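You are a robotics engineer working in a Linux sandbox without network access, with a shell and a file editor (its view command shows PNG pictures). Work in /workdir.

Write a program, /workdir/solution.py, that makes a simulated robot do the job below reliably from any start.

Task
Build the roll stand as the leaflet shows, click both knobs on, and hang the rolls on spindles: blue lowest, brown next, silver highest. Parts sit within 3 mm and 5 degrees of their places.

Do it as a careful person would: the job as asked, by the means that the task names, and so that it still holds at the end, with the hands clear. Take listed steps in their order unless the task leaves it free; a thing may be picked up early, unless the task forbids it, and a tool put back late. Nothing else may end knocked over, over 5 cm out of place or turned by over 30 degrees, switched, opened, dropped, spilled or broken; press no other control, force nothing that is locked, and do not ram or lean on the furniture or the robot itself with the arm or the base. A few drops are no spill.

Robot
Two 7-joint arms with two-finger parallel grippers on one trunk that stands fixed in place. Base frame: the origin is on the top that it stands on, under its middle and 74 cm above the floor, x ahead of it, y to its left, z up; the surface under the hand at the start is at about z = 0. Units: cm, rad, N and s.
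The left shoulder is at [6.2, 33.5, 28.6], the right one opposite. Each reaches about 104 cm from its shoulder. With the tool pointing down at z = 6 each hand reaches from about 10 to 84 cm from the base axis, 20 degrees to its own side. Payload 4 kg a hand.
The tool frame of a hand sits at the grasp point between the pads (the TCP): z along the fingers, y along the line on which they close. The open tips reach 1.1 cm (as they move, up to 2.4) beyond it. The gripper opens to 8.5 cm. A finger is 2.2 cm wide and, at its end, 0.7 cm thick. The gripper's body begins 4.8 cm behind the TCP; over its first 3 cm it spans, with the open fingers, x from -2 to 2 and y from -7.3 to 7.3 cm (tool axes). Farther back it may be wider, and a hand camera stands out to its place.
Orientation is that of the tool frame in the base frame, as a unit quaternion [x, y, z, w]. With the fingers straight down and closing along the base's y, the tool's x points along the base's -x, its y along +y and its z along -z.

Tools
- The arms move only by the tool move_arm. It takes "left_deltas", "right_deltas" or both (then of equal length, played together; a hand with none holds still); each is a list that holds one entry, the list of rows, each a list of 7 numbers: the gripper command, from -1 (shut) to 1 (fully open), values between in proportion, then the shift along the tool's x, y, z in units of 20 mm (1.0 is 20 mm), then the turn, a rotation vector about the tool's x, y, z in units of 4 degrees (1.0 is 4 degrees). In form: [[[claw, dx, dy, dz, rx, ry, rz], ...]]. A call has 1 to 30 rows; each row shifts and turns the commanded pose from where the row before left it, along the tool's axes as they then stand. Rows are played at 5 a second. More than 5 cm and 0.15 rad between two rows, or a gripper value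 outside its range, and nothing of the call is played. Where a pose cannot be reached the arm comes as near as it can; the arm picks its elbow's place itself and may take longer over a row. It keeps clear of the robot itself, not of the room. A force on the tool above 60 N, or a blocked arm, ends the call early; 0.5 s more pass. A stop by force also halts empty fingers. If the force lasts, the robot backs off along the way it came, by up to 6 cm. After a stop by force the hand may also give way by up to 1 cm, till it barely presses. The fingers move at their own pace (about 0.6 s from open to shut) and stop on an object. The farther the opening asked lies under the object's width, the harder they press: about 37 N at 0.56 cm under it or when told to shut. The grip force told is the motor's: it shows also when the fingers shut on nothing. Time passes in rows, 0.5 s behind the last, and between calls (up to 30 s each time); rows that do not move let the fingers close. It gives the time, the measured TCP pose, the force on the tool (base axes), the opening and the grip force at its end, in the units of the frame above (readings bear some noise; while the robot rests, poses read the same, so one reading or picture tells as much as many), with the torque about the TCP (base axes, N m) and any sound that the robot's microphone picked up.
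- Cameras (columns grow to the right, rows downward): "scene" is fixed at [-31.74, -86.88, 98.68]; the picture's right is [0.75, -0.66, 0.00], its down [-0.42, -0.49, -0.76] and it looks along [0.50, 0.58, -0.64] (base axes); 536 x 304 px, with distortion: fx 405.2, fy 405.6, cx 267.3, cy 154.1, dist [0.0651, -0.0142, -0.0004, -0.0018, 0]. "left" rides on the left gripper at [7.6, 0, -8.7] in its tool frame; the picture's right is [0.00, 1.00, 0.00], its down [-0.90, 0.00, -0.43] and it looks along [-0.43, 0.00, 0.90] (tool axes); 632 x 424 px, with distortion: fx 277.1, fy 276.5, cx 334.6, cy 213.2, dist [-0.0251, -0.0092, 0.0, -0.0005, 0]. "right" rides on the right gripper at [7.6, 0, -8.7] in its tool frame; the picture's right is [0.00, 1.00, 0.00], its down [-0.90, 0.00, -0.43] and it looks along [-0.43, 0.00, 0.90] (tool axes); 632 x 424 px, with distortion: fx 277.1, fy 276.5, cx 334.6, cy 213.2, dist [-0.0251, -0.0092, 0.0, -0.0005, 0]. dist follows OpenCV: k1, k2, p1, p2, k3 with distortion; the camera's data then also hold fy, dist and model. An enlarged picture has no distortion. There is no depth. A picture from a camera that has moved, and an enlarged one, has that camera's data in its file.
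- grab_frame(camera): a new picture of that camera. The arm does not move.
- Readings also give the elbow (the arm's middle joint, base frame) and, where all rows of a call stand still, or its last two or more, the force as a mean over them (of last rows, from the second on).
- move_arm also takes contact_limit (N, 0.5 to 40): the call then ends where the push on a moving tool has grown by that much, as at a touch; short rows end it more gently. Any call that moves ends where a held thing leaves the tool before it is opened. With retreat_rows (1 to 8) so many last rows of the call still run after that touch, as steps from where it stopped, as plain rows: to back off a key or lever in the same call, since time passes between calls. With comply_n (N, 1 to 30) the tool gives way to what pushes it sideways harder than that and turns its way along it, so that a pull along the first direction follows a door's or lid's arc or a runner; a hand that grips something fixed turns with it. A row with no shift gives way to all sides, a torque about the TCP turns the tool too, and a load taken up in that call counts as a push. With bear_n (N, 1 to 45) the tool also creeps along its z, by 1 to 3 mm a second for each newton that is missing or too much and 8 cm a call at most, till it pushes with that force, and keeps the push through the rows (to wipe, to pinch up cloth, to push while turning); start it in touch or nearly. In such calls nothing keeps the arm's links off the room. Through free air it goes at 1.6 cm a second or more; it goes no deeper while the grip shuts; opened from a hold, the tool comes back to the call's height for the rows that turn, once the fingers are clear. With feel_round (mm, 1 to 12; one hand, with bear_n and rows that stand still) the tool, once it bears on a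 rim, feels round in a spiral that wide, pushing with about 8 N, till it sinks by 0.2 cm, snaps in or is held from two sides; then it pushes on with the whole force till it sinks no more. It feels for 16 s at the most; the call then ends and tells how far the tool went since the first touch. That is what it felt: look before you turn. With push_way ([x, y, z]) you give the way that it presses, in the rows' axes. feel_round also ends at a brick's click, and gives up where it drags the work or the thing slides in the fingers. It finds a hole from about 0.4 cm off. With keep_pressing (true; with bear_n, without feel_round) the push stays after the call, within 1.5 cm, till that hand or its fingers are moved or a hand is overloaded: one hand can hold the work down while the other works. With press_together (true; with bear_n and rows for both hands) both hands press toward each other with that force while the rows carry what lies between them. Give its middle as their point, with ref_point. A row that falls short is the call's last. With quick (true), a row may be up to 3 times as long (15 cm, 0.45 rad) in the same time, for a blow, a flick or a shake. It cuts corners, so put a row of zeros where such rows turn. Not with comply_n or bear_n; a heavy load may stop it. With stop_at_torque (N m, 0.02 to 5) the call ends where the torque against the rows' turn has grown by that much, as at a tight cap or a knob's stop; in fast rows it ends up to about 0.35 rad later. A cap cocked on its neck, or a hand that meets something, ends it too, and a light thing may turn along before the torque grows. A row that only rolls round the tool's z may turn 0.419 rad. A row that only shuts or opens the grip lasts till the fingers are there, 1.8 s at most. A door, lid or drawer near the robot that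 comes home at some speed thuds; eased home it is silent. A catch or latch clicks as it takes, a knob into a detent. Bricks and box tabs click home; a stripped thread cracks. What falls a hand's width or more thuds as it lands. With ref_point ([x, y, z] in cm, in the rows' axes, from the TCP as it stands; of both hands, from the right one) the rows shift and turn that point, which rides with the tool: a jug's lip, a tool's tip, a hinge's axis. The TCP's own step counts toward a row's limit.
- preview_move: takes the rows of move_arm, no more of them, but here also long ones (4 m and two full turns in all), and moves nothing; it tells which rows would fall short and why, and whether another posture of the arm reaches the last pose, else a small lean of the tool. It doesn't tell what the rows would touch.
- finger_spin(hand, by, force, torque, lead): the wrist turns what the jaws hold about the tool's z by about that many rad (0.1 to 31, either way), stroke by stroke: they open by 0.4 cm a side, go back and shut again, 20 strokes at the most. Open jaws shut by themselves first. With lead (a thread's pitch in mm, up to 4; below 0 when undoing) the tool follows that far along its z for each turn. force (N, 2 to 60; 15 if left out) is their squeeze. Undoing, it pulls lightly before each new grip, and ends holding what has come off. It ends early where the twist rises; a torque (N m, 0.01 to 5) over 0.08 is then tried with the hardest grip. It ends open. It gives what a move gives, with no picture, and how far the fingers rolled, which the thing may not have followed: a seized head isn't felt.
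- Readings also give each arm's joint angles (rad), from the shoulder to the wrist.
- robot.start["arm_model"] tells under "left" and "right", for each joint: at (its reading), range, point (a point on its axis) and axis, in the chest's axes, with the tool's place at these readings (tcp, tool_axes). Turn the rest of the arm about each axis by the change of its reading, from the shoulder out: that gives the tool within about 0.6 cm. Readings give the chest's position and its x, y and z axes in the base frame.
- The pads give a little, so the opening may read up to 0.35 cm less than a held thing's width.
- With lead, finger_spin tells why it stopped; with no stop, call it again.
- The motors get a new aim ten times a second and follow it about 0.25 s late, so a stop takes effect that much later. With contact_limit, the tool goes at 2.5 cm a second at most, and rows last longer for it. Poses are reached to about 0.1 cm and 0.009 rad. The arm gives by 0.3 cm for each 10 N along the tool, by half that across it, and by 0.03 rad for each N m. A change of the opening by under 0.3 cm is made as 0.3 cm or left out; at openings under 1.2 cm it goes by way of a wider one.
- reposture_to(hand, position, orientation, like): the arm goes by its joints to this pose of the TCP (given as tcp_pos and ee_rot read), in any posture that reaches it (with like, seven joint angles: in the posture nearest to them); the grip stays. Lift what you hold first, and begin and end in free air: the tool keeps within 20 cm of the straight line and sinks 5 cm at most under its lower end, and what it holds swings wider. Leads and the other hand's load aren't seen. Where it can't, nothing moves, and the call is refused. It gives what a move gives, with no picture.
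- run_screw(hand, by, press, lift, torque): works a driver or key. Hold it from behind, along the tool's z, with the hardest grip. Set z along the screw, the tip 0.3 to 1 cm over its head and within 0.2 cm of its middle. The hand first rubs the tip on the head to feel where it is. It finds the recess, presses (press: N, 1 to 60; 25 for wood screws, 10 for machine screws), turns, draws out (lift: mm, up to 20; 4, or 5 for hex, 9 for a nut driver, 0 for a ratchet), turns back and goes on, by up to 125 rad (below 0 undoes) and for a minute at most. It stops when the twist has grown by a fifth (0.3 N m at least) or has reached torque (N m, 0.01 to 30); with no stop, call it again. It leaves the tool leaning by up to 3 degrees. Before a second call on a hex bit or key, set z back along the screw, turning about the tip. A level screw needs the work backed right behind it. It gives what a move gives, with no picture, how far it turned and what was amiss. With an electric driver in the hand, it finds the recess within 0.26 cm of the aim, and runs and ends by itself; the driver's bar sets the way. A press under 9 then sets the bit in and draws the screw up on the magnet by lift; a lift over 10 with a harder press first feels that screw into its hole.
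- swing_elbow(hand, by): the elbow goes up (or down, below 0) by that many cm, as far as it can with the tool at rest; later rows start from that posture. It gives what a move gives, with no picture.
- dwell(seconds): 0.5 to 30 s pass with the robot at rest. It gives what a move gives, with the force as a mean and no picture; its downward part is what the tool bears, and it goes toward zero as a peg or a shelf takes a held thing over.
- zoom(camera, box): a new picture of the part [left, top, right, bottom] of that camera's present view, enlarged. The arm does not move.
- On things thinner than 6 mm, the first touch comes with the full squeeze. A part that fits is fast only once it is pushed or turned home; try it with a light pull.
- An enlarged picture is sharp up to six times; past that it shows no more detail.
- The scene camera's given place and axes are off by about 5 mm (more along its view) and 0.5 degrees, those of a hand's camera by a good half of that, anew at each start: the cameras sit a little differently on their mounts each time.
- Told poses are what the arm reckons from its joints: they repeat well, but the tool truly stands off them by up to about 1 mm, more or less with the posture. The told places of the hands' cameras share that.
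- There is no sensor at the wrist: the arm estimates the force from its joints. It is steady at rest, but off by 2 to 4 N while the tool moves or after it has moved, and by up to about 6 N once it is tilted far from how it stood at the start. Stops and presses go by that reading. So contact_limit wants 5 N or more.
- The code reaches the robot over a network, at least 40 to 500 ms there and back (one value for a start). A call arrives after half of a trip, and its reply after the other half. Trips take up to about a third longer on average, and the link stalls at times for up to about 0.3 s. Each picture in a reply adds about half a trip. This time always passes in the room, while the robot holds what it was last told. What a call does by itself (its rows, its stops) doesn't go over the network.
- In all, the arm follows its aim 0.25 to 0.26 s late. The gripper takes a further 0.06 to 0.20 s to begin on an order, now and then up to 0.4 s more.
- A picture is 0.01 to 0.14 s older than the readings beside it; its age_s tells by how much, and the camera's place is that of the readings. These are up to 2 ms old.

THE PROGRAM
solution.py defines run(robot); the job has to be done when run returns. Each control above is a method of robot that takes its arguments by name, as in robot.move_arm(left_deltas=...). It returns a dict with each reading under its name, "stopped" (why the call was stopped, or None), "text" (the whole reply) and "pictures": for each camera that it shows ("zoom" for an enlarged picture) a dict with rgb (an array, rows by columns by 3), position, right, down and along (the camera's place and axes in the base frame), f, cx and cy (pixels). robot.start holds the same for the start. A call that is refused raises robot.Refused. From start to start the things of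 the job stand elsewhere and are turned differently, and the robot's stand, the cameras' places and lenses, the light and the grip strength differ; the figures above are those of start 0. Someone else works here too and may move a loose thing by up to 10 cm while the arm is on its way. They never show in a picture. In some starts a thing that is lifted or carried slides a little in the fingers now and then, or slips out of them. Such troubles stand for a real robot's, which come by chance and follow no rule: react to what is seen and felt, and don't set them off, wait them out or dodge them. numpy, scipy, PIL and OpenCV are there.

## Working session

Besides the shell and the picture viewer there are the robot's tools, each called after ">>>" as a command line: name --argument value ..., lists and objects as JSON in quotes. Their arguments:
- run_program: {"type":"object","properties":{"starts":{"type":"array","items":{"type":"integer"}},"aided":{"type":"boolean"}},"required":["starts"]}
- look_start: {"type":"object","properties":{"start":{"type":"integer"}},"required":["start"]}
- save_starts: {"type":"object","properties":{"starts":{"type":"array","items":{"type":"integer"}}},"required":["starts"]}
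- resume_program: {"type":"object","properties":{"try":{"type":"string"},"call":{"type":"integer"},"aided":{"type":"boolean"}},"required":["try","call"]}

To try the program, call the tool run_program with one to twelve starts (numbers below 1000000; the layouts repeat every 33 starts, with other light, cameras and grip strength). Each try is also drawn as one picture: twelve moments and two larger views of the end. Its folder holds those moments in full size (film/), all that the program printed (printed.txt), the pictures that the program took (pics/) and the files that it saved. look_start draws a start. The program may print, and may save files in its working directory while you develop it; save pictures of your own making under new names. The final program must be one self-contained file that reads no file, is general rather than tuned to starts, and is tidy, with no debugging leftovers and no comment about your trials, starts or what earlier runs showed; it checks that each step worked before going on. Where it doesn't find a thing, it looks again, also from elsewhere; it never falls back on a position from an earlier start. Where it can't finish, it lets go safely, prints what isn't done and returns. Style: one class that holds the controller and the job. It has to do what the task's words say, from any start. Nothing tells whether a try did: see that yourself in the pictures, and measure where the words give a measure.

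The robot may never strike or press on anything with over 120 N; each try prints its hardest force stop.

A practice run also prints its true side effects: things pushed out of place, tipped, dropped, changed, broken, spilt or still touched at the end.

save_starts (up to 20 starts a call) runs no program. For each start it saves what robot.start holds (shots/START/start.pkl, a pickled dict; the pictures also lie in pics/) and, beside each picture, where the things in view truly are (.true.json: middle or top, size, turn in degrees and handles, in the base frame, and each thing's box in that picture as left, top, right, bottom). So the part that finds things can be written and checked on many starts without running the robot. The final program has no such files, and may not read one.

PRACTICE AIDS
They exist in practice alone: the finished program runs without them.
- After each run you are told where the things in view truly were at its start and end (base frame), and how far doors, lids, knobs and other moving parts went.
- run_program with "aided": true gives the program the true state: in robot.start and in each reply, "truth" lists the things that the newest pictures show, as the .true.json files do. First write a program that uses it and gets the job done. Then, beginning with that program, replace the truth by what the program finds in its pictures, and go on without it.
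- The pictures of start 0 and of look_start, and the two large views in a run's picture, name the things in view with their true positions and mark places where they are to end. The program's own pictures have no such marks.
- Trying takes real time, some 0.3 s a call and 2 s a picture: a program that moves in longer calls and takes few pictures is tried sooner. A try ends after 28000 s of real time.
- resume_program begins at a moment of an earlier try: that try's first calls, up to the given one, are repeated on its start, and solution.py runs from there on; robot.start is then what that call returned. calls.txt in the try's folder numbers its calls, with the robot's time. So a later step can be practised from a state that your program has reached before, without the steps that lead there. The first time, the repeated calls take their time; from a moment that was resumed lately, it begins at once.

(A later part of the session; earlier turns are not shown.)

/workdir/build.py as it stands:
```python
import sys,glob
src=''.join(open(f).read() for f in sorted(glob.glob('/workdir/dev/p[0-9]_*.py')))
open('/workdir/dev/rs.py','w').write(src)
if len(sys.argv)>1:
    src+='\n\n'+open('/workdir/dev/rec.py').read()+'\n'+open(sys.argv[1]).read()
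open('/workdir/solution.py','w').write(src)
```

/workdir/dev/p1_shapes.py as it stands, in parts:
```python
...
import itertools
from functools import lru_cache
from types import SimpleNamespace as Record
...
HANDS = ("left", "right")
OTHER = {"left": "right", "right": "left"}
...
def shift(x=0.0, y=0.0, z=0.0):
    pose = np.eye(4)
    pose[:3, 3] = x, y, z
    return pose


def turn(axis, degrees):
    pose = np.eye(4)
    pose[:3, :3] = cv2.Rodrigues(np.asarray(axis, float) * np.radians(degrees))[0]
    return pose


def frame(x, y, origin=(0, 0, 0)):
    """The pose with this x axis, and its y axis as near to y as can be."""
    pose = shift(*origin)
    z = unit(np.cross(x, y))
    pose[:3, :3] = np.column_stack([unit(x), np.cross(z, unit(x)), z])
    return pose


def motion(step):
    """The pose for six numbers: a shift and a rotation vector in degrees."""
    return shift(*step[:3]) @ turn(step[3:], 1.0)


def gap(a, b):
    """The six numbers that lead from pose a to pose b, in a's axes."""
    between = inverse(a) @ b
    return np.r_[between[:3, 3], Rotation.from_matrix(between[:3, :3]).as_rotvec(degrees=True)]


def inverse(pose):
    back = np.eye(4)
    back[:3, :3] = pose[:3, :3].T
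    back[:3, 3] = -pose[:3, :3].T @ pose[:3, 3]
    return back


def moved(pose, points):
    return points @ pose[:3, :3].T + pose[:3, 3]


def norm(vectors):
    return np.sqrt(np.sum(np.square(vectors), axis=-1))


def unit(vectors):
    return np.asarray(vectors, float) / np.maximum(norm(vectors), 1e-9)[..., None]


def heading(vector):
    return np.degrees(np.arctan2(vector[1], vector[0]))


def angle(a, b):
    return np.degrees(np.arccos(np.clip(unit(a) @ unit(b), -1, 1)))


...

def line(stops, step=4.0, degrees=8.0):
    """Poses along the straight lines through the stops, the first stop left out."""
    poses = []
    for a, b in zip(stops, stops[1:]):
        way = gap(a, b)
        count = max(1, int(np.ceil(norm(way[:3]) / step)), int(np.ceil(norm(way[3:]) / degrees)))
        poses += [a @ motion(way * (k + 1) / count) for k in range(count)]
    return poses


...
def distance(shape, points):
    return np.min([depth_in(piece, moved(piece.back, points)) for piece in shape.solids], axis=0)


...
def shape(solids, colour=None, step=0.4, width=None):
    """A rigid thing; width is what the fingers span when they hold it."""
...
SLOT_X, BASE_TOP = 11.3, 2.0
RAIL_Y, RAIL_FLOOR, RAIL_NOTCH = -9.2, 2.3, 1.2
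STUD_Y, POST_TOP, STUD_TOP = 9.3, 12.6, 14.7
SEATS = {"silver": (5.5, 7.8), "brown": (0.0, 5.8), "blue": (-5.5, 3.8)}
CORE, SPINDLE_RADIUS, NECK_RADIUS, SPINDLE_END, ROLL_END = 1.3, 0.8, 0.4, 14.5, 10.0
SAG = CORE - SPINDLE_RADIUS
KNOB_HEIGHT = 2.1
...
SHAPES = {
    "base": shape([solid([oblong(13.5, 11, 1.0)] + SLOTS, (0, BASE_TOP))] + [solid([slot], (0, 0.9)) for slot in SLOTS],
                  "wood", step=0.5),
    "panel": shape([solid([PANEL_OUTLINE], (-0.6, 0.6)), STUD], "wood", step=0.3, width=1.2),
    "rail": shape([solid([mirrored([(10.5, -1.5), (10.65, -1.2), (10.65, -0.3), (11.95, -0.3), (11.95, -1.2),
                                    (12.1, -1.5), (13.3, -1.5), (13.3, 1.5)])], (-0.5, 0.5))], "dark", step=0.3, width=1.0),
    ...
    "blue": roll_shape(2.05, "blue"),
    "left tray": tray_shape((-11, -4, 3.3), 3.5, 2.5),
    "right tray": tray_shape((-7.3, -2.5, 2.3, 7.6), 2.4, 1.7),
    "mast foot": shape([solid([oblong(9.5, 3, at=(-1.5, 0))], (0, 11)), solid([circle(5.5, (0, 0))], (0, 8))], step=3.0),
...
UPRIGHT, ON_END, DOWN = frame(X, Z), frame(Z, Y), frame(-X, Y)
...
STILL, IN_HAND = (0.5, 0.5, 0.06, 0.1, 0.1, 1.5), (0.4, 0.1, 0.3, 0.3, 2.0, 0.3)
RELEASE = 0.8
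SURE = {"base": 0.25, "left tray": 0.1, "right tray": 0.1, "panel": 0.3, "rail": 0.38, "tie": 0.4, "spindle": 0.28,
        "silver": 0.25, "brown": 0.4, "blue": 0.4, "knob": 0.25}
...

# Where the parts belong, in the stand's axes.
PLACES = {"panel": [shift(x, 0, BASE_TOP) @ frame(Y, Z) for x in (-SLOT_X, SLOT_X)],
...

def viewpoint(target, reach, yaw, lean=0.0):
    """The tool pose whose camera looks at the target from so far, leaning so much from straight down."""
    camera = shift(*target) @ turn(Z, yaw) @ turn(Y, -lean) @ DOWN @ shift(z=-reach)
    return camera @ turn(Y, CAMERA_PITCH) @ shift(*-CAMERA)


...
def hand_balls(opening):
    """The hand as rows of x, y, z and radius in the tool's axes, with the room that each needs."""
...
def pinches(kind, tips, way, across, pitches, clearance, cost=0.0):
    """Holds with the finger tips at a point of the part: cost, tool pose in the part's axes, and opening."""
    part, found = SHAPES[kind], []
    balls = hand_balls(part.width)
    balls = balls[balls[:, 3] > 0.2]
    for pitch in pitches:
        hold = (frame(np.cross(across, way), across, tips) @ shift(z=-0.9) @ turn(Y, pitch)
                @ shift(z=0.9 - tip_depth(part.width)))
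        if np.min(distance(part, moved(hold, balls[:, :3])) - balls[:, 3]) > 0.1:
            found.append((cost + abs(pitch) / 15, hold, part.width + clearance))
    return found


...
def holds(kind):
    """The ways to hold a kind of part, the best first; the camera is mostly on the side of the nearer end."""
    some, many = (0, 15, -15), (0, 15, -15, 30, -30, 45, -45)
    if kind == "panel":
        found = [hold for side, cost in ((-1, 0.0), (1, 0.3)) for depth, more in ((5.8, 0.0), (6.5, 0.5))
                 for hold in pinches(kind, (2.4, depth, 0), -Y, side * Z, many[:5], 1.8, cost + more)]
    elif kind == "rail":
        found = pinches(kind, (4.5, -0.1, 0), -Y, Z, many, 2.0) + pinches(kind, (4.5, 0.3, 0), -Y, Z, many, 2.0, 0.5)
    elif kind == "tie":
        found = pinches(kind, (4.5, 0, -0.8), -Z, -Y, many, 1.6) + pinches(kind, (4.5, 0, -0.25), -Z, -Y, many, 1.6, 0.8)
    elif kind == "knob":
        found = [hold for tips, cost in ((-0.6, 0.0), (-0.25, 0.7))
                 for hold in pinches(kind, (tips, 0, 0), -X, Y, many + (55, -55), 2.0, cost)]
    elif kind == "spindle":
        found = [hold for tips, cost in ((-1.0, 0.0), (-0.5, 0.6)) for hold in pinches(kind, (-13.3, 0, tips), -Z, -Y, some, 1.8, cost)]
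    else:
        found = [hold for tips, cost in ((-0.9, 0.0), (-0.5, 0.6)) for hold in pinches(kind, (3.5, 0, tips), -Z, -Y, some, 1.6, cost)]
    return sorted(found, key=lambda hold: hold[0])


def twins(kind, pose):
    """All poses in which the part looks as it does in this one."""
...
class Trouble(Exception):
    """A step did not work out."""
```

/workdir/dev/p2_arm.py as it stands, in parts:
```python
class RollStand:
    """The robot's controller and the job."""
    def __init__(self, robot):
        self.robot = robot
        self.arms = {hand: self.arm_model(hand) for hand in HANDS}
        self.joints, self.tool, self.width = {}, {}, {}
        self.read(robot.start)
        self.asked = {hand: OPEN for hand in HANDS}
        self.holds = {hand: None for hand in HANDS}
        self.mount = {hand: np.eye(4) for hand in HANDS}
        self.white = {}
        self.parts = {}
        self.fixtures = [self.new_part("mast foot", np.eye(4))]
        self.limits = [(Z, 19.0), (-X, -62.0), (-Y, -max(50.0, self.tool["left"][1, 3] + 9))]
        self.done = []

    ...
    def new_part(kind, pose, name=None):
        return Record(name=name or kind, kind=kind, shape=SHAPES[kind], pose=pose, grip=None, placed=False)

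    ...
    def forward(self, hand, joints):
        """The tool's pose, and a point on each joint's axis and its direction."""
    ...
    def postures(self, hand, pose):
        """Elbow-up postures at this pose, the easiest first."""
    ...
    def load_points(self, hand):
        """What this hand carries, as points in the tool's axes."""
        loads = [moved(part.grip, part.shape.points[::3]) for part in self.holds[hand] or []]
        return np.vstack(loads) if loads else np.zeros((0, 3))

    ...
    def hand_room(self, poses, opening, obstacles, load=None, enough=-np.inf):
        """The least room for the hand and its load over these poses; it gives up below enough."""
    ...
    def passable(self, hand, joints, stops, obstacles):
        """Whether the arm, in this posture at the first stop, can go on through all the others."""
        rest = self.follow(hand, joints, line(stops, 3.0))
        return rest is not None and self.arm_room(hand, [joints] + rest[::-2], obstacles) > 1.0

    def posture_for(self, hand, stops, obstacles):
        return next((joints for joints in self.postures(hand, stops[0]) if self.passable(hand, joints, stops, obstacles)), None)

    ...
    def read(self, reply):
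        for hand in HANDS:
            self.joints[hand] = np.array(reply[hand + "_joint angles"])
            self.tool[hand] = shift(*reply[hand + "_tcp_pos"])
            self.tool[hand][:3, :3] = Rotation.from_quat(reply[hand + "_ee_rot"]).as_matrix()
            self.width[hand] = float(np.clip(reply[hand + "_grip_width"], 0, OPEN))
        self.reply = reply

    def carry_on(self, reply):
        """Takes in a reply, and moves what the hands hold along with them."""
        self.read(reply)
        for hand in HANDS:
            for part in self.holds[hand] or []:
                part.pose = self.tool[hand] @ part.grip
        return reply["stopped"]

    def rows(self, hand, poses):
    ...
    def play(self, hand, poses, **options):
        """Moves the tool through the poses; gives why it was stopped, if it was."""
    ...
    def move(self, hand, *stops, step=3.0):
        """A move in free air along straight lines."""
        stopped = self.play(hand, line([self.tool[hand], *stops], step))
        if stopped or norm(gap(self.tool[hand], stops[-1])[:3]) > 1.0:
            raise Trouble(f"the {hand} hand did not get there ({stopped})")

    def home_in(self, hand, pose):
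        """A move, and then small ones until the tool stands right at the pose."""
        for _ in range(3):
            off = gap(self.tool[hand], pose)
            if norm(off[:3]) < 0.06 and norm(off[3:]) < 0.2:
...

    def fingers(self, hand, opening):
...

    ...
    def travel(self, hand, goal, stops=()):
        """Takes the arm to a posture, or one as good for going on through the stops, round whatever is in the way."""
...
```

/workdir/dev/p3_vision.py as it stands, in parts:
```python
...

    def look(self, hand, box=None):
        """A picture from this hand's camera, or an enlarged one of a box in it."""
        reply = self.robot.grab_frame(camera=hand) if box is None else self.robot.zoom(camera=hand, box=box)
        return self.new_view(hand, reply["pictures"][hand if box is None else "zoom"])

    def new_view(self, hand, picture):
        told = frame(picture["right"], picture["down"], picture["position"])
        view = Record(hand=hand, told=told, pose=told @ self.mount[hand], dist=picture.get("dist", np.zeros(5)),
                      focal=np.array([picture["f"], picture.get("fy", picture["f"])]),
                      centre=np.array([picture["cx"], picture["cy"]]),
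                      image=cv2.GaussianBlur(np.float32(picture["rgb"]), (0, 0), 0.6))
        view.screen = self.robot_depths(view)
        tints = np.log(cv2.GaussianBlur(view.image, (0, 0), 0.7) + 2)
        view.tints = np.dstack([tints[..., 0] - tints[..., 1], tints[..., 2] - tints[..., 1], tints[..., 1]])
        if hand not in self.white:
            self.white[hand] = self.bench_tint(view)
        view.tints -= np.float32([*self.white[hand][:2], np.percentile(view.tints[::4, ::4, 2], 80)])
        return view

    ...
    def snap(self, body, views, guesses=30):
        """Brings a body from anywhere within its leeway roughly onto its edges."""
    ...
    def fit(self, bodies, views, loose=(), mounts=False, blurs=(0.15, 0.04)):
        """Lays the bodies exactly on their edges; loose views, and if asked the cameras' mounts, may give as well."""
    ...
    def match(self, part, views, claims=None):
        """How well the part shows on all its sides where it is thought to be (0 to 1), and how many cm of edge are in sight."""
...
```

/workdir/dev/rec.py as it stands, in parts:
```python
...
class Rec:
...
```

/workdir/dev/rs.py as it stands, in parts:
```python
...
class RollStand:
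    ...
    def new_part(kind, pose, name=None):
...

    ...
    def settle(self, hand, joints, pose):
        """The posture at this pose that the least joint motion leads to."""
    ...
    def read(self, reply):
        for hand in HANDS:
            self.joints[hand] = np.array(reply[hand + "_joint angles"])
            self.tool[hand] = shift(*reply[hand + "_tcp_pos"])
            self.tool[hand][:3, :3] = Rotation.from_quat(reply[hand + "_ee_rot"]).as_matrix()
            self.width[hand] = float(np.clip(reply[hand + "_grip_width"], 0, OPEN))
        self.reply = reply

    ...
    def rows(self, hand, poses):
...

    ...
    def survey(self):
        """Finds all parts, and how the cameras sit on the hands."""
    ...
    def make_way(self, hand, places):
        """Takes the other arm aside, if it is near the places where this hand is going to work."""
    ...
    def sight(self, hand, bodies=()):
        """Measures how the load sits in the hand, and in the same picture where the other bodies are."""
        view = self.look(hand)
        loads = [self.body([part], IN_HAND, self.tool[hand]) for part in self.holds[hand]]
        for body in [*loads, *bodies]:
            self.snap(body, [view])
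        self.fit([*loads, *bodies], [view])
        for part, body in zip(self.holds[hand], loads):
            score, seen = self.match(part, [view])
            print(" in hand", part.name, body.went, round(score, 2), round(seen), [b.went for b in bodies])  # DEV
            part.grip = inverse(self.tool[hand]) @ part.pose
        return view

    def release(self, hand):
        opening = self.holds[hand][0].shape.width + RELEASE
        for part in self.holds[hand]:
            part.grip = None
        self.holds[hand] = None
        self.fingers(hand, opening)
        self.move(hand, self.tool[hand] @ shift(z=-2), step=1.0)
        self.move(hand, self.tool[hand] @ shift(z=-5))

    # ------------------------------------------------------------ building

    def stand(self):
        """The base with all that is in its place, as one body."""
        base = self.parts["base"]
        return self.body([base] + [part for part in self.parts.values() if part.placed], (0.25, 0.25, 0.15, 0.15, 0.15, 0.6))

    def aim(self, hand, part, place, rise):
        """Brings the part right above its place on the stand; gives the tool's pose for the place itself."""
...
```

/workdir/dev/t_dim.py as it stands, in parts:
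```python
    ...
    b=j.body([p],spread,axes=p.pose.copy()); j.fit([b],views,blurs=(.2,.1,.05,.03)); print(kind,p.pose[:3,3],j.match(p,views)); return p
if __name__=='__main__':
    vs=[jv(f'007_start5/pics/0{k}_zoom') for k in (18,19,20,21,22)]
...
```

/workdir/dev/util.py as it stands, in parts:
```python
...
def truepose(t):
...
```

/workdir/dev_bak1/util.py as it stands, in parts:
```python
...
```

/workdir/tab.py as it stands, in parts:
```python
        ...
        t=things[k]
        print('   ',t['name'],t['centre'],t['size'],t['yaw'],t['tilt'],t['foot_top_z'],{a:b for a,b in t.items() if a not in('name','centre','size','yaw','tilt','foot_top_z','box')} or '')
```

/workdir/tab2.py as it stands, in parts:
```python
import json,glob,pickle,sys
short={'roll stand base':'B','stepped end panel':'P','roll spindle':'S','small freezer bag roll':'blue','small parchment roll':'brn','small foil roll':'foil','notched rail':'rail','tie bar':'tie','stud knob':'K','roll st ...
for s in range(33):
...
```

```bash
cd /workdir && python3 - <<'E'
p='dev/p1_shapes.py'; s=open(p).read()
a=s.index("# Where the parts belong"); b=s.index("def viewpoint")
s=s[:a].rstrip('\n')+'''

# Where the parts belong, in the stand's axes, and the offsets from there by which they come in.
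PLACES = {"panel": [shift(x, 0, BASE_TOP) @ frame(Y, Z) for x in (-SLOT_X, SLOT_X)],
          "rail": [shift(0, RAIL_Y, BASE_TOP + RAIL_FLOOR - RAIL_NOTCH + 1.5) @ UPRIGHT],
          "tie": [shift(0, STUD_Y, BASE_TOP + POST_TOP + 0.5)],
          "knob": [shift(x, STUD_Y, BASE_TOP + POST_TOP + 1 + KNOB_HEIGHT / 2) @ ON_END for x in (-SLOT_X, SLOT_X)],
          **{kind: [shift(0, y, BASE_TOP + floor + NECK_RADIUS - SAG)] for kind, (y, floor) in SEATS.items()}}
ENTRIES = {"panel": [(0, 0, 4.0), (0, 0, 1.6)], "rail": [(0, 0, 6.0), (0, 0, 3.0)], "tie": [(0, 0, 5.0), (0, 0, 2.6)],
           "knob": [(0, 0, 4.5), (0, 0, 1.8)],
           **{kind: [(0, -3, 21.5 - floor), (0, -2.5, 6.0), (0, -0.6, 3.8), (0, 0, 2.9)] for kind, (_, floor) in SEATS.items()}}


'''+s[b:]
s=s.replace('''        found = [hold for tips, cost in ((-1.0, 0.0), (-0.5, 0.6)) for hold in pinches(kind, (-13.3, 0, tips), -Z, -Y, some, 1.8, cost)]
''','''        found = [hold for tips, pitch, cost in ((-0.9, -25, -1.6), (-1.0, -15, -0.6), (-1.0, 0, 1.0), (-0.5, 0, 1.6))
                 for hold in pinches(kind, (-13.3, 0, tips), -Z, -Y, [pitch], 1.8, cost)]
''')
s=s.replace('''def line(stops,''','''def level_ways(a, b):
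    """The two ways round from pose a to pose b along which the x axis stays level, the shorter first."""
    yaws = [heading(pose[:3, 0]) for pose in (a, b)]
    spins = [np.degrees(np.arctan2(pose[2, 1], pose[2, 2])) for pose in (a, b)]
    short = (yaws[1] - yaws[0] + 180) % 360 - 180
    for turned in (short, short - np.copysign(360, short)):
        ends = np.r_[a[:3, 3], yaws[0], spins[0]], np.r_[b[:3, 3], yaws[0] + turned, spins[1]]
        yield [shift(*at[:3]) @ turn(Z, at[3]) @ turn(X, at[4]) for at in np.linspace(*ends, int(abs(turned) / 21) + 3)]


def line(stops,''')
open(p,'w').write(s)

p='dev/p2_arm.py'; s=open(p).read()
s=s.replace('''        self.mount = {hand: np.eye(4) for hand in HANDS}
''','''        pictures = robot.start["pictures"]
        self.camera = {hand: inverse(self.tool[hand]) @ frame(*[pictures[hand][key] for key in ("right", "down", "position")])
                       for hand in HANDS}
        self.mount = {hand: np.eye(4) for hand in HANDS}
''')
s=s.replace("pose=pose, grip=None, placed=False)","pose=pose, grip=None, taken=None,\n                      placed=False, lost=False)")
s=s.replace('''            for part in self.holds[hand] or []:
                part.pose = self.tool[hand] @ part.grip
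        return reply["stopped"]
''','''            for part in self.holds[hand]:
                part.pose = self.tool[hand] @ part.grip
        for hand, load in self.holds.items():
            if load and self.width[hand] < load[0].shape.width - 0.5:
                for part in self.unload(hand):
                    part.lost = True
                raise Trouble(f"the {load[0].name} slipped out of the {hand} hand")
        return reply["stopped"]

    def unload(self, hand):
        load, self.holds[hand] = self.holds[hand], []
        for part in load:
            part.grip = None
        return load
''')
s=s.replace("self.holds = {hand: None for hand in HANDS}","self.holds = {hand: [] for hand in HANDS}").replace("for part in self.holds[hand] or []]","for part in self.holds[hand]]")
open(p,'w').write(s)

p='dev/p3_vision.py'; s=open(p).read()
s=s.replace('''    def look(self, hand, box=None):
        """A picture from this hand's camera, or an enlarged one of a box in it."""
        reply = self.robot.grab_frame(camera=hand) if box is None else self.robot.zoom(camera=hand, box=box)
        return self.new_view(hand, reply["pictures"][hand if box is None else "zoom"])
''','''    def look(self, hand):
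        return self.new_view(hand, self.robot.grab_frame(camera=hand)["pictures"][hand])
''')
s=s.replace('''        told = frame(picture["right"], picture["down"], picture["position"])
''','''        told = self.tool[hand] @ self.camera[hand]
''')
open(p,'w').write(s)
E
cat > dev/p5_handle.py <<'E'

    # ------------------------------------------------------------ choosing holds

    @staticmethod
    def approach(tool):
        """The stops for taking something with the tool at this pose."""
        return [tool @ shift(z=-7), tool, shift(z=7) @ tool]

    def delivery(self, kind, tool):
        """The stops for putting a part on the stand with the tool at this pose."""
        axes = self.parts["base"].pose[:3, :3]
        return [shift(*axes @ offset) @ tool for offset in ENTRIES[kind]] + [tool, tool @ shift(z=-7)]

    def choices(self, hand, part, poses, hold, opening, stops_for, joints, limit=30.0):
        """Ever easier ones of the part's poses for this hold: their cost, the pose and the posture."""
        obstacles = self.obstacles(hand, [part], alone=True)
        tools = [pose @ hold for pose in poses]
        now = self.forward(hand, joints)[0]
        costs = [angle(tool[:3, 2], -Z) / 30 + norm(gap(now, tool)[3:]) / 400 for tool in tools]
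        for k in np.argsort(costs):
            if costs[k] >= limit:
                break
            stops = stops_for(tools[k])
            room = self.hand_room([tools[k]] + line(stops, 1.5), opening, obstacles, enough=0.02)
            cost = costs[k] + 4 * max(0.45 - room, 0)
            if room >= 0.02 and cost < limit and (posture := self.posture_for(hand, stops, obstacles)) is not None:
                cost += 0.1 * np.abs(posture - joints).max() + max(abs(posture[6]) - 2.6, 0) + 3 * max(0.7 - posture[3], 0)
                yield cost, poses[k], posture
                limit = min(limit, cost)

    def easiest(self, *arguments):
        return min(self.choices(*arguments), key=lambda choice: choice[0], default=(np.inf, None, None))

    def plan(self, part, goals, hands=HANDS):
        """The best hand and hold for taking the part, and if there are goals for bringing it to one of them; or None."""
        best, least = None, 30.0
        for hand in sorted(hands, key=lambda side: norm(self.arms[side].points[0, :3] - part.pose[:3, 3])):
            for cost, hold, opening in holds(part.kind):
                if cost >= least:
                    break
                taking, pose, posture = self.easiest(hand, part, twins(part.kind, part.pose), hold, opening,
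                                                     self.approach, self.joints[hand], least - cost)
                setting, goal = 0.0, None
                if goals and pose is not None:
                    setting, goal, _ = self.easiest(hand, part, goals, hold, part.shape.width + RELEASE,
                                                    partial(self.delivery, part.kind), posture, least - cost - taking)
                if cost + taking + setting < least:
                    least = cost + taking + setting
                    best = Record(cost=least, part=part, hand=hand, hold=hold, opening=opening, pose=pose, goal=goal)
            least -= 0.5
        return best

    # ------------------------------------------------------------ taking and letting go

    def go(self, hand, stops, without=()):
        """Takes the hand to the first of the stops, in a posture that is good for the others."""
        self.make_way(hand, [stop[:3, 3] for stop in stops])
        posture = self.posture_for(hand, stops, self.obstacles(hand, without))
        if posture is None:
            raise Trouble(f"the {hand} arm cannot reach there")
        self.travel(hand, posture, stops[1:])

    def pick(self, plan):
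        hand, part = plan.hand, plan.part
        part.pose = plan.pose
        self.fingers(hand, plan.opening)
        self.go(hand, self.approach(part.pose @ plan.hold), [part])
        view = self.look(hand)
        body = self.body([part], (0.3, 0.3, 0.15, 0.5, 0.5, 1.0))
        self.snap(body, [view])
        self.fit([body], [view])
        score, seen = self.match(part, [view])
        print(" pick", part.name, hand, body.went, round(score, 2), round(seen))  # DEV
        part.lost = True
        if score < 0.6 * SURE[part.kind]:
            raise Trouble(f"the {part.name} is not where it was")
        back, grasp, lifted = self.approach(part.pose @ plan.hold)
        self.move(hand, back, grasp @ shift(z=-5))
        if self.play(hand, line([self.tool[hand], grasp], 0.5), contact_limit=10):
            raise Trouble(f"the {hand} hand met something on its way to the {part.name}")
        self.fingers(hand, 0)
        if abs(self.width[hand] + 0.1 - part.shape.width) > 0.35:
            raise Trouble(f"the {hand} hand has no proper hold on the {part.name} ({self.width[hand]})")
        off = gap(np.eye(4), inverse(self.tool[hand]) @ grasp) * [1, 0, 1, 0, 1, 0]
        part.grip = part.taken = motion(off) @ inverse(plan.hold)
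        part.lost, self.holds[hand] = False, [part]
        self.move(hand, shift(z=2) @ self.tool[hand], step=0.7)
        self.move(hand, lifted, step=2.0)
        self.sight(hand)

    def sight(self, hand, bodies=()):
        """Measures how the load sits in the hand, and in the same picture where the other bodies are."""
        view, part = self.look(hand), self.holds[hand][0]
        part.pose = self.tool[hand] @ part.taken
        load = self.body([part], IN_HAND, self.tool[hand])
        for body in [load, *bodies]:
            self.snap(body, [view])
        self.fit([load, *bodies], [view])
        part.grip = inverse(self.tool[hand]) @ part.pose
        score, seen = self.match(part, [view])
        print("  hand", load.went[[0, 1, 2, 4, 5]], round(score, 2), round(seen), *[b.went for b in bodies], *[round(self.match(b.parts[0], [view])[0], 2) for b in bodies])  # DEV
        return view

    def release(self, hand):
        """Lets go, and draws the hand back."""
        self.fingers(hand, self.unload(hand)[0].shape.width + RELEASE)
        self.move(hand, self.tool[hand] @ shift(z=-2), step=1.0)
        self.move(hand, self.tool[hand] @ shift(z=-5))

    def holder(self, part):
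        return next((hand for hand in HANDS if any(part is held for held in self.holds[hand])), None)
E
cat > dev/p6_job.py <<'E'

    # ------------------------------------------------------------ building the stand

    def stand(self):
        """The base with all that is in its place, as one body."""
        base = self.parts["base"]
        return self.body([base] + [part for part in self.parts.values() if part.placed], (0.25, 0.25, 0.15, 0.15, 0.15, 0.6))

    def spare(self, kind):
        """The parts of a kind that are not in their places yet."""
        return [part for part in self.parts.values() if part.kind == kind and not part.placed]

    def goals(self, kind, place):
        return twins(kind, self.parts["base"].pose @ place)

    def take(self, kind, goals, hands=HANDS):
        """A part of this kind in one of the hands: the one that is there already, else the easiest to take."""
        for part in self.spare(kind):
            if self.holder(part):
                return part
        plans = [plan for part in self.spare(kind) if (plan := self.plan(part, goals, hands))]
        if not plans:
            raise Trouble(f"no hand can take the {kind}")
        plan = min(plans, key=lambda choice: choice.cost)
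        print(kind, plan.hand, round(plan.cost, 2), self.reply["t"])  # DEV
        self.pick(plan)
        return plan.part

    def face_stand(self):
        """The base is alike both ways round; chooses the way in which the arms can best do the rest."""
        base, parts, costs = self.parts["base"], self.parts, {}
        first = base.pose
        for turned in (0, 180):
            self.parts = {name: Record(**vars(part)) for name, part in parts.items()}
            self.parts["base"].pose, costs[turned] = first @ turn(Z, turned), 0.0
            for kind, places in PLACES.items():
                for part, place in zip(self.spare(kind), places):
                    goals, hands = self.goals(kind, place), HANDS
                    plan = self.plan(part, goals, hands)
                    costs[turned] += plan.cost if plan else 20.0
                    part.pose = goals[0]
        print("facing", costs)  # DEV
        self.parts, base.pose = parts, first @ turn(Z, min(costs, key=costs.get))

    def aim(self, hand, part, place, offset):
        """Brings the part to this offset from its place on the stand; gives the tool's pose for the place itself."""
        for _ in range(3):
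            self.sight(hand, [self.stand()])
            base = self.parts["base"].pose
            above = base @ shift(*offset) @ place @ inverse(part.grip)
            off = gap(self.tool[hand], above)
            self.home_in(hand, above)
            if norm(off[:3]) < 0.3 and norm(off[3:]) < 1.0:
                break
        return base @ place @ inverse(part.grip)

    def lower(self, hand, target, force, beyond=0.4):
        """Goes down until the load meets something; gives how far above the target that is."""
        self.play(hand, line([self.tool[hand], shift(z=-beyond) @ target], 0.25), contact_limit=force)
        return self.tool[hand][2, 3] - target[2, 3]

    def press(self, hand, force, **options):
        """Bears straight down with this force for a moment."""
        self.play(hand, [self.tool[hand]] * 3, bear_n=force, push_way=(-self.tool[hand][2, :3]).tolist(), **options)

    def misfit(self, part, place):
        """How far, at most, any point of the part lies from where it belongs."""
        goal = self.parts["base"].pose @ place
        points = part.shape.points if part.shape.solids[0].span else np.outer(part.shape.points[:, 0], X)
        return norm(moved(part.pose, points) - moved(goal, points)).max()

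    def confirm(self, hand, parts, places):
        """Looks whether the parts that were let go sit in their places."""
        view = self.look(hand)
        bodies = [self.stand()] + [self.body([part], (0.15, 0.15, 0.3, 0.5, 0.5, 0.5)) for part in parts]
        for body in bodies:
            self.snap(body, [view])
        self.fit(bodies, [view])
        for part, place in zip(parts, places):
            score, off = self.match(part, [view])[0], self.misfit(part, place)
            print("  confirm", part.name, round(score, 2), round(off, 2), gap(place, inverse(self.parts["base"].pose) @ part.pose))  # DEV
        for part, place in zip(parts, places):
            part.pose, part.placed = self.parts["base"].pose @ place, True

    def fit_on(self, kind, place):
        """Puts a part of the stand in its place."""
        part = self.take(kind, self.goals(kind, place))
        hand, delivery = self.holder(part), partial(self.delivery, kind)
        goal = self.easiest(hand, part, self.goals(kind, place), inverse(part.grip), part.shape.width + RELEASE, delivery, self.joints[hand])[1]
        if goal is None:
            raise Trouble(f"the {part.name} cannot be put in as it is held")
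        place = inverse(self.parts["base"].pose) @ goal
        self.go(hand, delivery(goal @ inverse(part.grip)))
        target = self.aim(hand, part, place, ENTRIES[kind][-1])
        height = self.lower(hand, target, 8)
        print("  lower", round(height, 2), self.reply[hand + "_force"], bool(self.reply["stopped"]))  # DEV
        if kind == "knob":
            height = self.lower(hand, target, 36, 1.2)
            print("  push", round(height, 2), self.reply[hand + "_force"], self.reply["text"].split("chest axes")[1][60:])  # DEV
        elif height > 0.5:
            self.press(hand, 12, feel_round=3)
            print("  feel", gap(target, self.tool[hand]))  # DEV
        self.sight(hand, [self.stand()])
        print("  misfit", round(self.misfit(part, place), 2))  # DEV
        self.release(hand)
        self.confirm(hand, [part], [place])

    # ------------------------------------------------------------ hanging the rolls

    def carrying_way(self, hand, roll, start, joints, obstacles):
        """The place on the stand for the roll, and tool poses that lead above it with the roll kept level; or None."""
        hold, delivery = inverse(roll.grip), partial(self.delivery, roll.kind)
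        load = moved(roll.grip, SHAPES["spindle"].points[::8])
        flips = [[goal for goal in self.goals(roll.kind, PLACES[roll.kind][0]) if side * goal[:3, 0] @ self.parts["base"].pose[:3, 0] > 0]
                 for side in (1, -1)]
        choices = [choice for goals in flips for choice in self.choices(hand, roll, goals, hold, roll.shape.width + RELEASE, delivery, joints)]
        for _, goal, _ in sorted(choices, key=lambda choice: choice[0]):
            stops = delivery(goal @ hold)
            for way in level_ways(start, stops[0] @ roll.grip):
                way = [pose @ hold for pose in way]
                if self.hand_room(way, roll.shape.width, obstacles, load, 1.0) >= 1.0 and self.passable(hand, joints, way + stops[1:], obstacles):
                    return inverse(self.parts["base"].pose) @ goal, way + stops[1:]
        return None

    def meeting(self, roll, spindle):
        """The stops for each hand that bring the spindle into the roll, high above the stand."""
        hand, other = self.holder(roll), self.holder(spindle)
        side = 1 if hand == "left" else -1
        obstacles = {each: self.obstacles(each, alone=True) for each in HANDS}
        for spin, yaw, y, x in itertools.product((0, 20, -20), (0, 20, -20), (18, 8, 28), (34, 42, 28)):
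            pose = shift(x, side * y, 24) @ turn(Z, 90 * side + yaw)
            held, tool = pose @ turn(X, spin), pose @ turn(X, -spin) @ inverse(spindle.grip)
            stops = [shift(*pose[:3, 0] * -(ROLL_END + SPINDLE_END + 5)) @ tool, tool, tool @ shift(z=-7)]
            balls = [np.c_[moved(at, each[:, :3]), each[:, 3]] for at, each in
                     ((held @ inverse(roll.grip), hand_balls(roll.shape.width)), (tool, hand_balls(spindle.shape.width + RELEASE)))]
            if self.room(balls[0], Record(things=[], balls=balls[1])) < 2 or self.posture_for(other, stops, obstacles[other]) is None:
                continue
            for joints in self.postures(hand, held @ inverse(roll.grip))[:3]:
                if found := self.carrying_way(hand, roll, held, joints, obstacles[hand]):
                    return joints, found[1], stops
        raise Trouble(f"the hands cannot bring a spindle and the {roll.name} roll together")

    def thread(self, roll, spindle):
        """Pushes the spindle through the roll until both ends stand out alike, and leaves it lying there."""
        hand, other = self.holder(roll), self.holder(spindle)
        joints, way, stops = self.meeting(roll, spindle)
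        self.make_way(hand, [way[0][:3, 3]])
        self.travel(hand, joints, way[1:])
        self.travel(other, self.posture_for(other, stops, self.obstacles(other, alone=True)), stops[1:2])
        self.sight(hand)
        self.sight(other)
        centred = frame(roll.pose[:3, 0], spindle.pose[:3, 1], roll.pose[:3, 3])
        self.home_in(other, centred @ shift(x=-(ROLL_END + SPINDLE_END + 1)) @ inverse(spindle.grip))
        stopped = self.play(other, line([self.tool[other], centred @ inverse(spindle.grip)], 1.0), contact_limit=6)
        print("  thread", gap(centred, spindle.pose), self.reply[other + "_force"], stopped)  # DEV
        if stopped:
            raise Trouble("the spindle does not go into the roll")
        view = self.sight(hand)
        body = self.body([spindle], (0.3, 0.3, 0.3, 0.1, 0.1, 0.1))
        self.snap(body, [view])
        self.fit([body], [view])
        print("  head", gap(roll.pose, spindle.pose), self.match(spindle, [view]))  # DEV
        off = (roll.pose[:3, 3] - spindle.pose[:3, 3]) @ roll.pose[:3, 0]
        self.move(other, shift(*roll.pose[:3, 0] * off - 0.8 * SAG * Z) @ self.tool[other], step=0.3)
        self.release(other)
        spindle.pose = shift(z=-SAG) @ roll.pose
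        spindle.grip, self.holds[hand] = inverse(self.tool[hand]) @ spindle.pose, [roll, spindle]

    def spindle_offset(self, hand, view):
        """How far the spindle lies from the middle of the roll, along it."""
        roll, spindle = self.holds[hand]
        spindle.pose = shift(z=-SAG) @ roll.pose
        body = self.body([spindle], (0.5, 0.12, 0.12, 0.1, 0.1, 0.1))
        self.snap(body, [view])
        self.fit([body], [view])
        spindle.grip = inverse(self.tool[hand]) @ spindle.pose
        print("  offset", body.went[:3], np.round(self.match(spindle, [view]), 2))  # DEV
        return gap(roll.pose, spindle.pose)[0]

    def hang(self, kind, place):
        """Puts a spindle through a roll, and lays it in its notches."""
        roll = self.take(kind, self.goals(kind, place))
        hand = self.holder(roll)
        if len(self.holds[hand]) == 1:
            self.thread(roll, self.take("spindle", [], [OTHER[hand]]))
        spindle, base = self.holds[hand][1], self.parts["base"]
        self.make_way(hand, [self.tool[hand][:3, 3], base.pose[:3, 3]])
        found = self.carrying_way(hand, roll, roll.pose, self.joints[hand], self.obstacles(hand))
        if found is None:
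            raise Trouble(f"no level way for the {kind} roll")
        place, stops = found
        print("  hang", np.round(angle(stops[-1][:3, 2], -Z)), self.reply["t"])  # DEV
        self.move(hand, *stops[1:-4])
        for offset in ENTRIES[kind][1:3]:
            slid = self.spindle_offset(hand, self.sight(hand, [self.stand()]))
            target = base.pose @ place @ shift(x=-np.clip(slid, -0.5, 0.5)) @ inverse(roll.grip)
            self.home_in(hand, shift(*base.pose[:3, :3] @ ENTRIES[kind][2]) @ target)
        self.move(hand, shift(*base.pose[:3, :3] @ ENTRIES[kind][3]) @ target, step=0.4)
        height = self.lower(hand, shift(z=SAG) @ target, 6, 0.0)
        print("  lower", round(height, 2), self.reply[hand + "_force"], bool(self.reply["stopped"]))  # DEV
        target = base.pose @ place @ inverse(roll.grip)
        self.move(hand, shift(z=SAG) @ target, shift(z=0.1) @ target, step=0.3)
        self.release(hand)
        roll.pose, spindle.pose = base.pose @ place, shift(z=SAG) @ base.pose @ place
        self.confirm(hand, [roll, spindle], [place, shift(z=SAG) @ place])
E
sed -i 's/from functools import lru_cache/from functools import lru_cache, partial/' dev/p1_shapes.py
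cat > dev/h_job.py <<'E'
def dump(j, robot, k):
    d = {a: b for a, b in vars(j).items() if a != 'robot'}
    pickle.dump((k, d), open(f'ck_{robot.n}.pkl', 'wb'))
def run(robot):
    robot = Rec(robot); first = 0
    if RESUME:
        first, d = pickle.load(open('/workdir/runs/' + RESUME, 'rb')); j = RollStand.__new__(RollStand); vars(j).update(d); j.robot = robot
        for p in j.parts.values(): p.shape = SHAPES[p.kind]
    else:
        j = RollStand(robot); j.survey(); t = time.time(); j.face_stand()
        print('survey', j.reply['t'], round(time.time() - t, 1), *[gap(np.eye(4), m) for m in j.mount.values()])
    steps = [(kind, place) for kind, places in PLACES.items() for place in places]
    for k, (kind, place) in list(enumerate(steps))[first:]:
        dump(j, robot, k)
        (j.hang if kind in SEATS else j.fit_on)(kind, place)
    print(round(time.time() - robot.t0), round(robot.sim))
RESUME = None
E
python3 build.py; cd dev; python3 - <<'E'
from util import *
for k in ('spindle','knob','silver'):
    print(k)
    for c,h,o in holds(k)[:5]: print(round(c,2),h[:3,3],h[:3,2],o)
E
```

```text
spindle
0.07 [-12.639   0.      1.418] [-0.423  0.    -0.906] 3.4000000000000004
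0.4 [-12.895   0.      1.411] [-0.259  0.    -0.966] 3.4000000000000004
1.0 [-13.3     0.      1.464] [ 0.  0. -1.] 3.4000000000000004
1.6 [-13.3     0.      1.964] [ 0.  0. -1.] 3.4000000000000004
knob
0.0 [1.847 0.    0.   ] [-1.  0.  0.] 4.1
0.7 [2.197 0.    0.   ] [-1.  0.  0.] 4.1
1.0 [ 1.794  0.    -0.4  ] [-0.966  0.     0.259] 4.1
1.0 [1.794 0.    0.4  ] [-0.966  0.    -0.259] 4.1
1.7 [ 2.144  0.    -0.4  ] [-0.966  0.     0.259] 4.1
silver
0.0 [3.5   0.    1.441] [ 0.  0. -1.] 5.1
0.6 [3.5   0.    1.841] [ 0.  0. -1.] 5.1
1.0 [3.127 0.    1.391] [ 0.259  0.    -0.966] 5.1
1.0 [3.873 0.    1.391] [-0.259  0.    -0.966] 5.1
1.6 [3.127 0.    1.791] [ 0.259  0.    -0.966] 5.1
```

```bash
cd /workdir && python3 - <<'E'
p='dev/p1_shapes.py'; s=open(p).read()
s=s.replace('''        found = [hold for tips, pitch, cost in ((-0.9, -25, -1.6), (-1.0, -15, -0.6), (-1.0, 0, 1.0), (-0.5, 0, 1.6))
                 for hold in pinches(kind, (-13.3, 0, tips), -Z, -Y, [pitch], 1.8, cost)]
''','''        found = pinches(kind, (-13.3, 0, -0.9), -Z, -Y, (25, 15, 0), 1.8) + pinches(kind, (-13.3, 0, -0.5), -Z, -Y, [0], 1.8, 2.3)
''')
s=s.replace("found.append((cost + abs(pitch) / 15,","found.append((cost + abs(pitch - pitches[0]) / 15,")
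open(p,'w').write(s)
E
cat > dev/t_blind.py <<'E'
"""Kinematic dry run of the whole job on the true layouts, without pictures."""
from util import *
import json, glob, time, io, contextlib, traceback
from multiprocessing import Pool
class Fake:
    class Refused(Exception): pass
    def __init__(s,start): s.start=start; s.t=0; s.rep=0; s.least=(9,'')
    def bind(s,j): s.j=j; s.q={h:j.joints[h].copy() for h in HANDS}; s.w={h:8.5 for h in HANDS}
    def reply(s,stopped=None):
        o={'stopped':stopped,'t':round(s.t),'text':'chest axes'+' '*70}
        for h in HANDS:
            P=s.j.forward(h,s.q[h])[0]; o[h+'_joint angles']=s.q[h].tolist(); o[h+'_tcp_pos']=P[:3,3].tolist(); o[h+'_ee_rot']=Rotation.from_matrix(P[:3,:3]).as_quat().tolist(); o[h+'_grip_width']=s.w[h]; o[h+'_force']=[0,0,0]
        return o
    def move_arm(s,**k):
        for h in HANDS:
            if h+'_deltas' in k:
                P=s.j.forward(h,s.q[h])[0]; rows=k[h+'_deltas'][0]; assert len(rows)<=30
                for r in rows:
                    st=np.array(r[1:])*[2,2,2,4,4,4]; assert norm(st[:3])<=5 and norm(st[3:])<=8.59,(st,)
                    P=P@motion(st); q=s.j.settle(h,s.q[h],P); a=s.j.arms[h]
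                    if q is None or np.any(q<a.low-.06) or np.any(q>a.high+.03): return s.reply('joint limit')
                    s.q[h]=q; s.t+=.2
                w=(rows[-1][0]+1)*4.25
                if w<.01:
                    near=min(s.j.parts.values(),key=lambda p:distance(p.shape,moved(inverse(p.pose),moved(P,np.array([[0,0,1.3]]))))[0]-(.7 if p.kind in SEATS else 0)*1)
                    w=s.w[h] if s.j.holds[h] else near.shape.width
                s.w[h]=w; s.t+=.7
        return s.reply()
    def reposture_to(s,hand,like,**k):
        s.t+=np.abs(s.q[hand]-like).max()/.35; s.rep+=1; s.q[hand]=np.array(like); return s.reply()
    def dwell(s,**k): return s.reply()
class Blind(RollStand):
    def look(s,h): return None
    def snap(s,*a,**k): pass
    def fit(s,*a,**k): pass
    def match(s,*a,**k): return 1.0,100
    def lower(s,hand,target,force,beyond=0): s.play(hand,line([s.tool[hand],target],.25)); return 0.0
def truth(n):
    things=[]
    for f in glob.glob(f'/workdir/shots/{n}/pics/*.true.json'):
        for t in json.load(open(f))['things']:
            if not any(t['name']==u['name'] and t['centre']==u['centre'] for u in things): things.append(t)
    return things
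def setup(n):
    start=pickle.load(open(f'/workdir/shots/{n}/start.pkl','rb')); r=Fake(start); j=Blind(r); r.bind(j); count={}
    for t in truth(n):
        k,P=truepose(t)
        if 'draining' in t['name']:
            k='left tray' if t['size'][2]>3 else 'right tray'; P=shift(*t['centre'][:2],0)@turn(Z,t['yaw']+90)
        if k is None: continue
        if k in SEATS and 0<t['tilt']<8 and t['foot_top_z'][1]-t['foot_top_z'][0]>t['size'][1]+.3:
            rise=np.degrees(np.arcsin((t['foot_top_z'][1]-t['foot_top_z'][0]-t['size'][1])/20)); tray=[u for u in truth(n) if 'draining' in u['name'] and u['size'][2]>3]
            toward=P[:3,0]@(np.array(tray[0]['centre'])-P[:3,3]) if tray else 1
            P=P@turn(Y,-rise*np.sign(toward))
        if k=='knob' and t['tilt']==90: P=shift(*t['centre'])@turn(Z,t['yaw'])
        if k=='knob' and t['tilt']==180: P=P@turn(Z,180)
        count[k]=count.get(k,0)+1; name=f'{k} {count[k]}' if k in('panel','knob','spindle') else k
        j.parts[name]=j.new_part(k,P,name)
    for k,c,at in (('knob',1,(18,-20)),('knob',2,(12,-10)),('silver',1,None)):
        if count.get(k,0)<c:
            name=f'{k} {c}' if at else k; j.parts[name]=j.new_part(k,shift(*at,1.05)@ON_END if at else shift(13,9,1.75)@turn(Z,60),name)
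    left,right=(j.parts[name].pose[:3,3] for name in('left tray','right tray')); leaflet=unit(np.array([-26.5,0,19.3]))
    j.limits=[(Z,0.0),(-X,-right[0]-38),(-Y,-max((left[1]+right[1])/2+56,left[1]+21)),(leaflet,leaflet[0]*(right[0]+15))]
    return r,j
def one(n):
    out=io.StringIO(); t=time.time()
    with contextlib.redirect_stdout(out):
        try:
            r,j=setup(n); j.face_stand()
            for kind,places in PLACES.items():
                for place in places: (j.hang if kind in SEATS else j.fit_on)(kind,place)
            res='OK'
        except Trouble as e: res='TROUBLE '+str(e)
        except Exception: res=traceback.format_exc()[-700:]
    L=out.getvalue().splitlines(); open(f'/tmp/blind_{n}.txt','w').write(out.getvalue())
    brief=' '.join(l.split()[0][:2]+l.split()[1][0].upper()+str(round(float(l.split()[2]),1)) for l in L if l.split()[0] in SHAPES)
    return f"{n} {res} t={r.t:.0f} rep={r.rep} cpu={time.time()-t:.0f} | {brief} | {[int(float(l.split()[1])) for l in L if l.startswith('  hang')]}"
if __name__=='__main__':
    ns=[int(a) for a in sys.argv[1:]] or range(33)
    with Pool(4) as p:
        for s in p.imap(one,ns): print(s,flush=True)
E
nproc; python3 build.py; cd dev; OMP_NUM_THREADS=1 python3 t_blind.py 5 0
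```

```text
2
5 TROUBLE no hand can take the blue t=286 rep=0 cpu=29 | paL1.2 paL1.2 raR0.2 tiR0.2 knR0.4 knL0.6 siL3.6 spR1.3 brL1.6 spR1.3 | [55, 35]
0 TROUBLE the left arm cannot reach there t=144 rep=3 cpu=26 | paL1.3 paL1.2 raR0.7 tiR0.7 knR0.5 knL2.2 | []
```

```bash
cd /workdir/dev && cat > t_room.py <<'E'
from t_blind import *
r,j=setup(5); base=j.parts['base']
for kind,places in PLACES.items():
    for part,place in zip(j.spare(kind),places):
        if kind in SEATS:
            obs=j.obstacles('left',[part],alone=True)
            for c,hold,o in holds(kind)[:2]:
                for rel in (0.8,0.5):
                    print(kind,c,rel,[ (sp,round(j.hand_room([base.pose@place@turn(X,sp)@hold],part.shape.width+rel,obs),2),round(j.hand_room(line(j.delivery(kind,base.pose@place@turn(X,sp)@hold),1.5),part.shape.width+rel,obs),2)) for sp in (0,8,16,25,35,45,55,65)].__repr__().replace('np.float64',''))
        part.pose=base.pose@place
E
python3 t_room.py; cat /tmp/blind_0.txt | grep -v "^  "
```

```text
silver 0.0 0.8 [(0, (-0.46), (-0.6)), (8, (-0.71), (-0.71)), (16, (-0.63), (-0.63)), (25, (-0.69), (-0.69)), (35, (0.08), (-0.25)), (45, (1.07), (-0.2)), (55, (1.79), (0.06)), (65, (1.88), (0.35))]
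silver 0.0 0.5 [(0, (-0.48), (-0.64)), (8, (-0.7), (-0.7)), (16, (-0.72), (-0.72)), (25, (-0.64), (-0.64)), (35, (0.11), (-0.13)), (45, (1.1), (-0.15)), (55, (1.94), (0.21)), (65, (2.02), (0.4))]
silver 0.6 0.8 [(0, (-0.77), (-0.77)), (8, (-0.75), (-0.8)), (16, (-0.71), (-0.71)), (25, (-0.54), (-0.54)), (35, (0.45), (-0.33)), (45, (1.44), (0.05)), (55, (1.81), (0.35)), (65, (1.89), (0.75))]
silver 0.6 0.5 [(0, (-0.78), (-0.79)), (8, (-0.69), (-0.77)), (16, (-0.8), (-0.8)), (25, (-0.45), (-0.45)), (35, (0.44), (-0.21)), (45, (1.46), (0.15)), (55, (1.95), (0.4)), (65, (2.03), (0.75))]
brown 0.0 0.8 [(0, (-0.4), (-0.4)), (8, (0.05), (-0.15)), (16, (0.15), (0.0)), (25, (0.2), (0.2)), (35, (0.45), (0.45)), (45, (0.8), (0.8)), (55, (-0.13), (-0.13)), (65, (-0.65), (-0.65))]
brown 0.0 0.5 [(0, (-0.4), (-0.4)), (8, (0.2), (0.0)), (16, (0.3), (0.1)), (25, (0.3), (0.3)), (35, (0.55), (0.55)), (45, (0.86), (0.86)), (55, (-0.01), (-0.01)), (65, (-0.55), (-0.7))]
brown 0.6 0.8 [(0, (-0.2), (-0.2)), (8, (0.05), (-0.1)), (16, (0.15), (0.15)), (25, (0.3), (0.3)), (35, (0.75), (0.75)), (45, (1.04), (1.04)), (55, (-0.05), (-0.05)), (65, (-0.59), (-0.75))]
brown 0.6 0.5 [(0, (-0.05), (-0.05)), (8, (0.15), (0.05)), (16, (0.3), (0.3)), (25, (0.4), (0.4)), (35, (0.8), (0.8)), (45, (1.11), (1.11)), (55, (0.0), (0.0)), (65, (-0.69), (-0.69))]
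blue 0.0 0.8 [(0, (-0.65), (-0.65)), (8, (-0.6), (-0.6)), (16, (-0.57), (-0.57)), (25, (-0.54), (-0.59)), (35, (-0.53), (-0.56)), (45, (-0.59), (-0.59)), (55, (-0.52), (-0.57)), (65, (-0.59), (-0.59))]
blue 0.0 0.5 [(0, (-0.65), (-0.65)), (8, (-0.49), (-0.49)), (16, (-0.58), (-0.58)), (25, (-0.5), (-0.5)), (35, (-0.53), (-0.58)), (45, (-0.47), (-0.58)), (55, (-0.6), (-0.6)), (65, (-0.7), (-0.7))]
blue 0.6 0.8 [(0, (-0.5), (-0.5)), (8, (-0.54), (-0.54)), (16, (-0.59), (-0.59)), (25, (-0.57), (-0.57)), (35, (-0.56), (-0.59)), (45, (-0.45), (-0.59)), (55, (-0.59), (-0.59)), (65, (-0.49), (-0.6))]
blue 0.6 0.5 [(0, (-0.4), (-0.4)), (8, (-0.5), (-0.5)), (16, (-0.52), (-0.52)), (25, (-0.53), (-0.53)), (35, (-0.54), (-0.56)), (45, (-0.46), (-0.57)), (55, (-0.59), (-0.59)), (65, (-0.56), (-0.59))]
facing {0: np.float64(33.28806455611205), 180: np.float64(33.33731394634111)}
panel left 1.3 0.0
 pick panel 1 left [0. 0. 0. 0. 0. 0.] 1.0 100
panel left 1.23 25
 pick panel 2 left [0. 0. 0. 0. 0. 0.] 1.0 100
rail right 0.74 49
 pick rail right [0. 0. 0. 0. 0. 0.] 1.0 100
tie right 0.66 83
 pick tie right [0. 0. 0. 0. 0. 0.] 1.0 100
knob right 0.52 109
 pick knob 2 right [0. 0. 0. 0. 0. 0.] 1.0 100
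knob left 2.18 143
```

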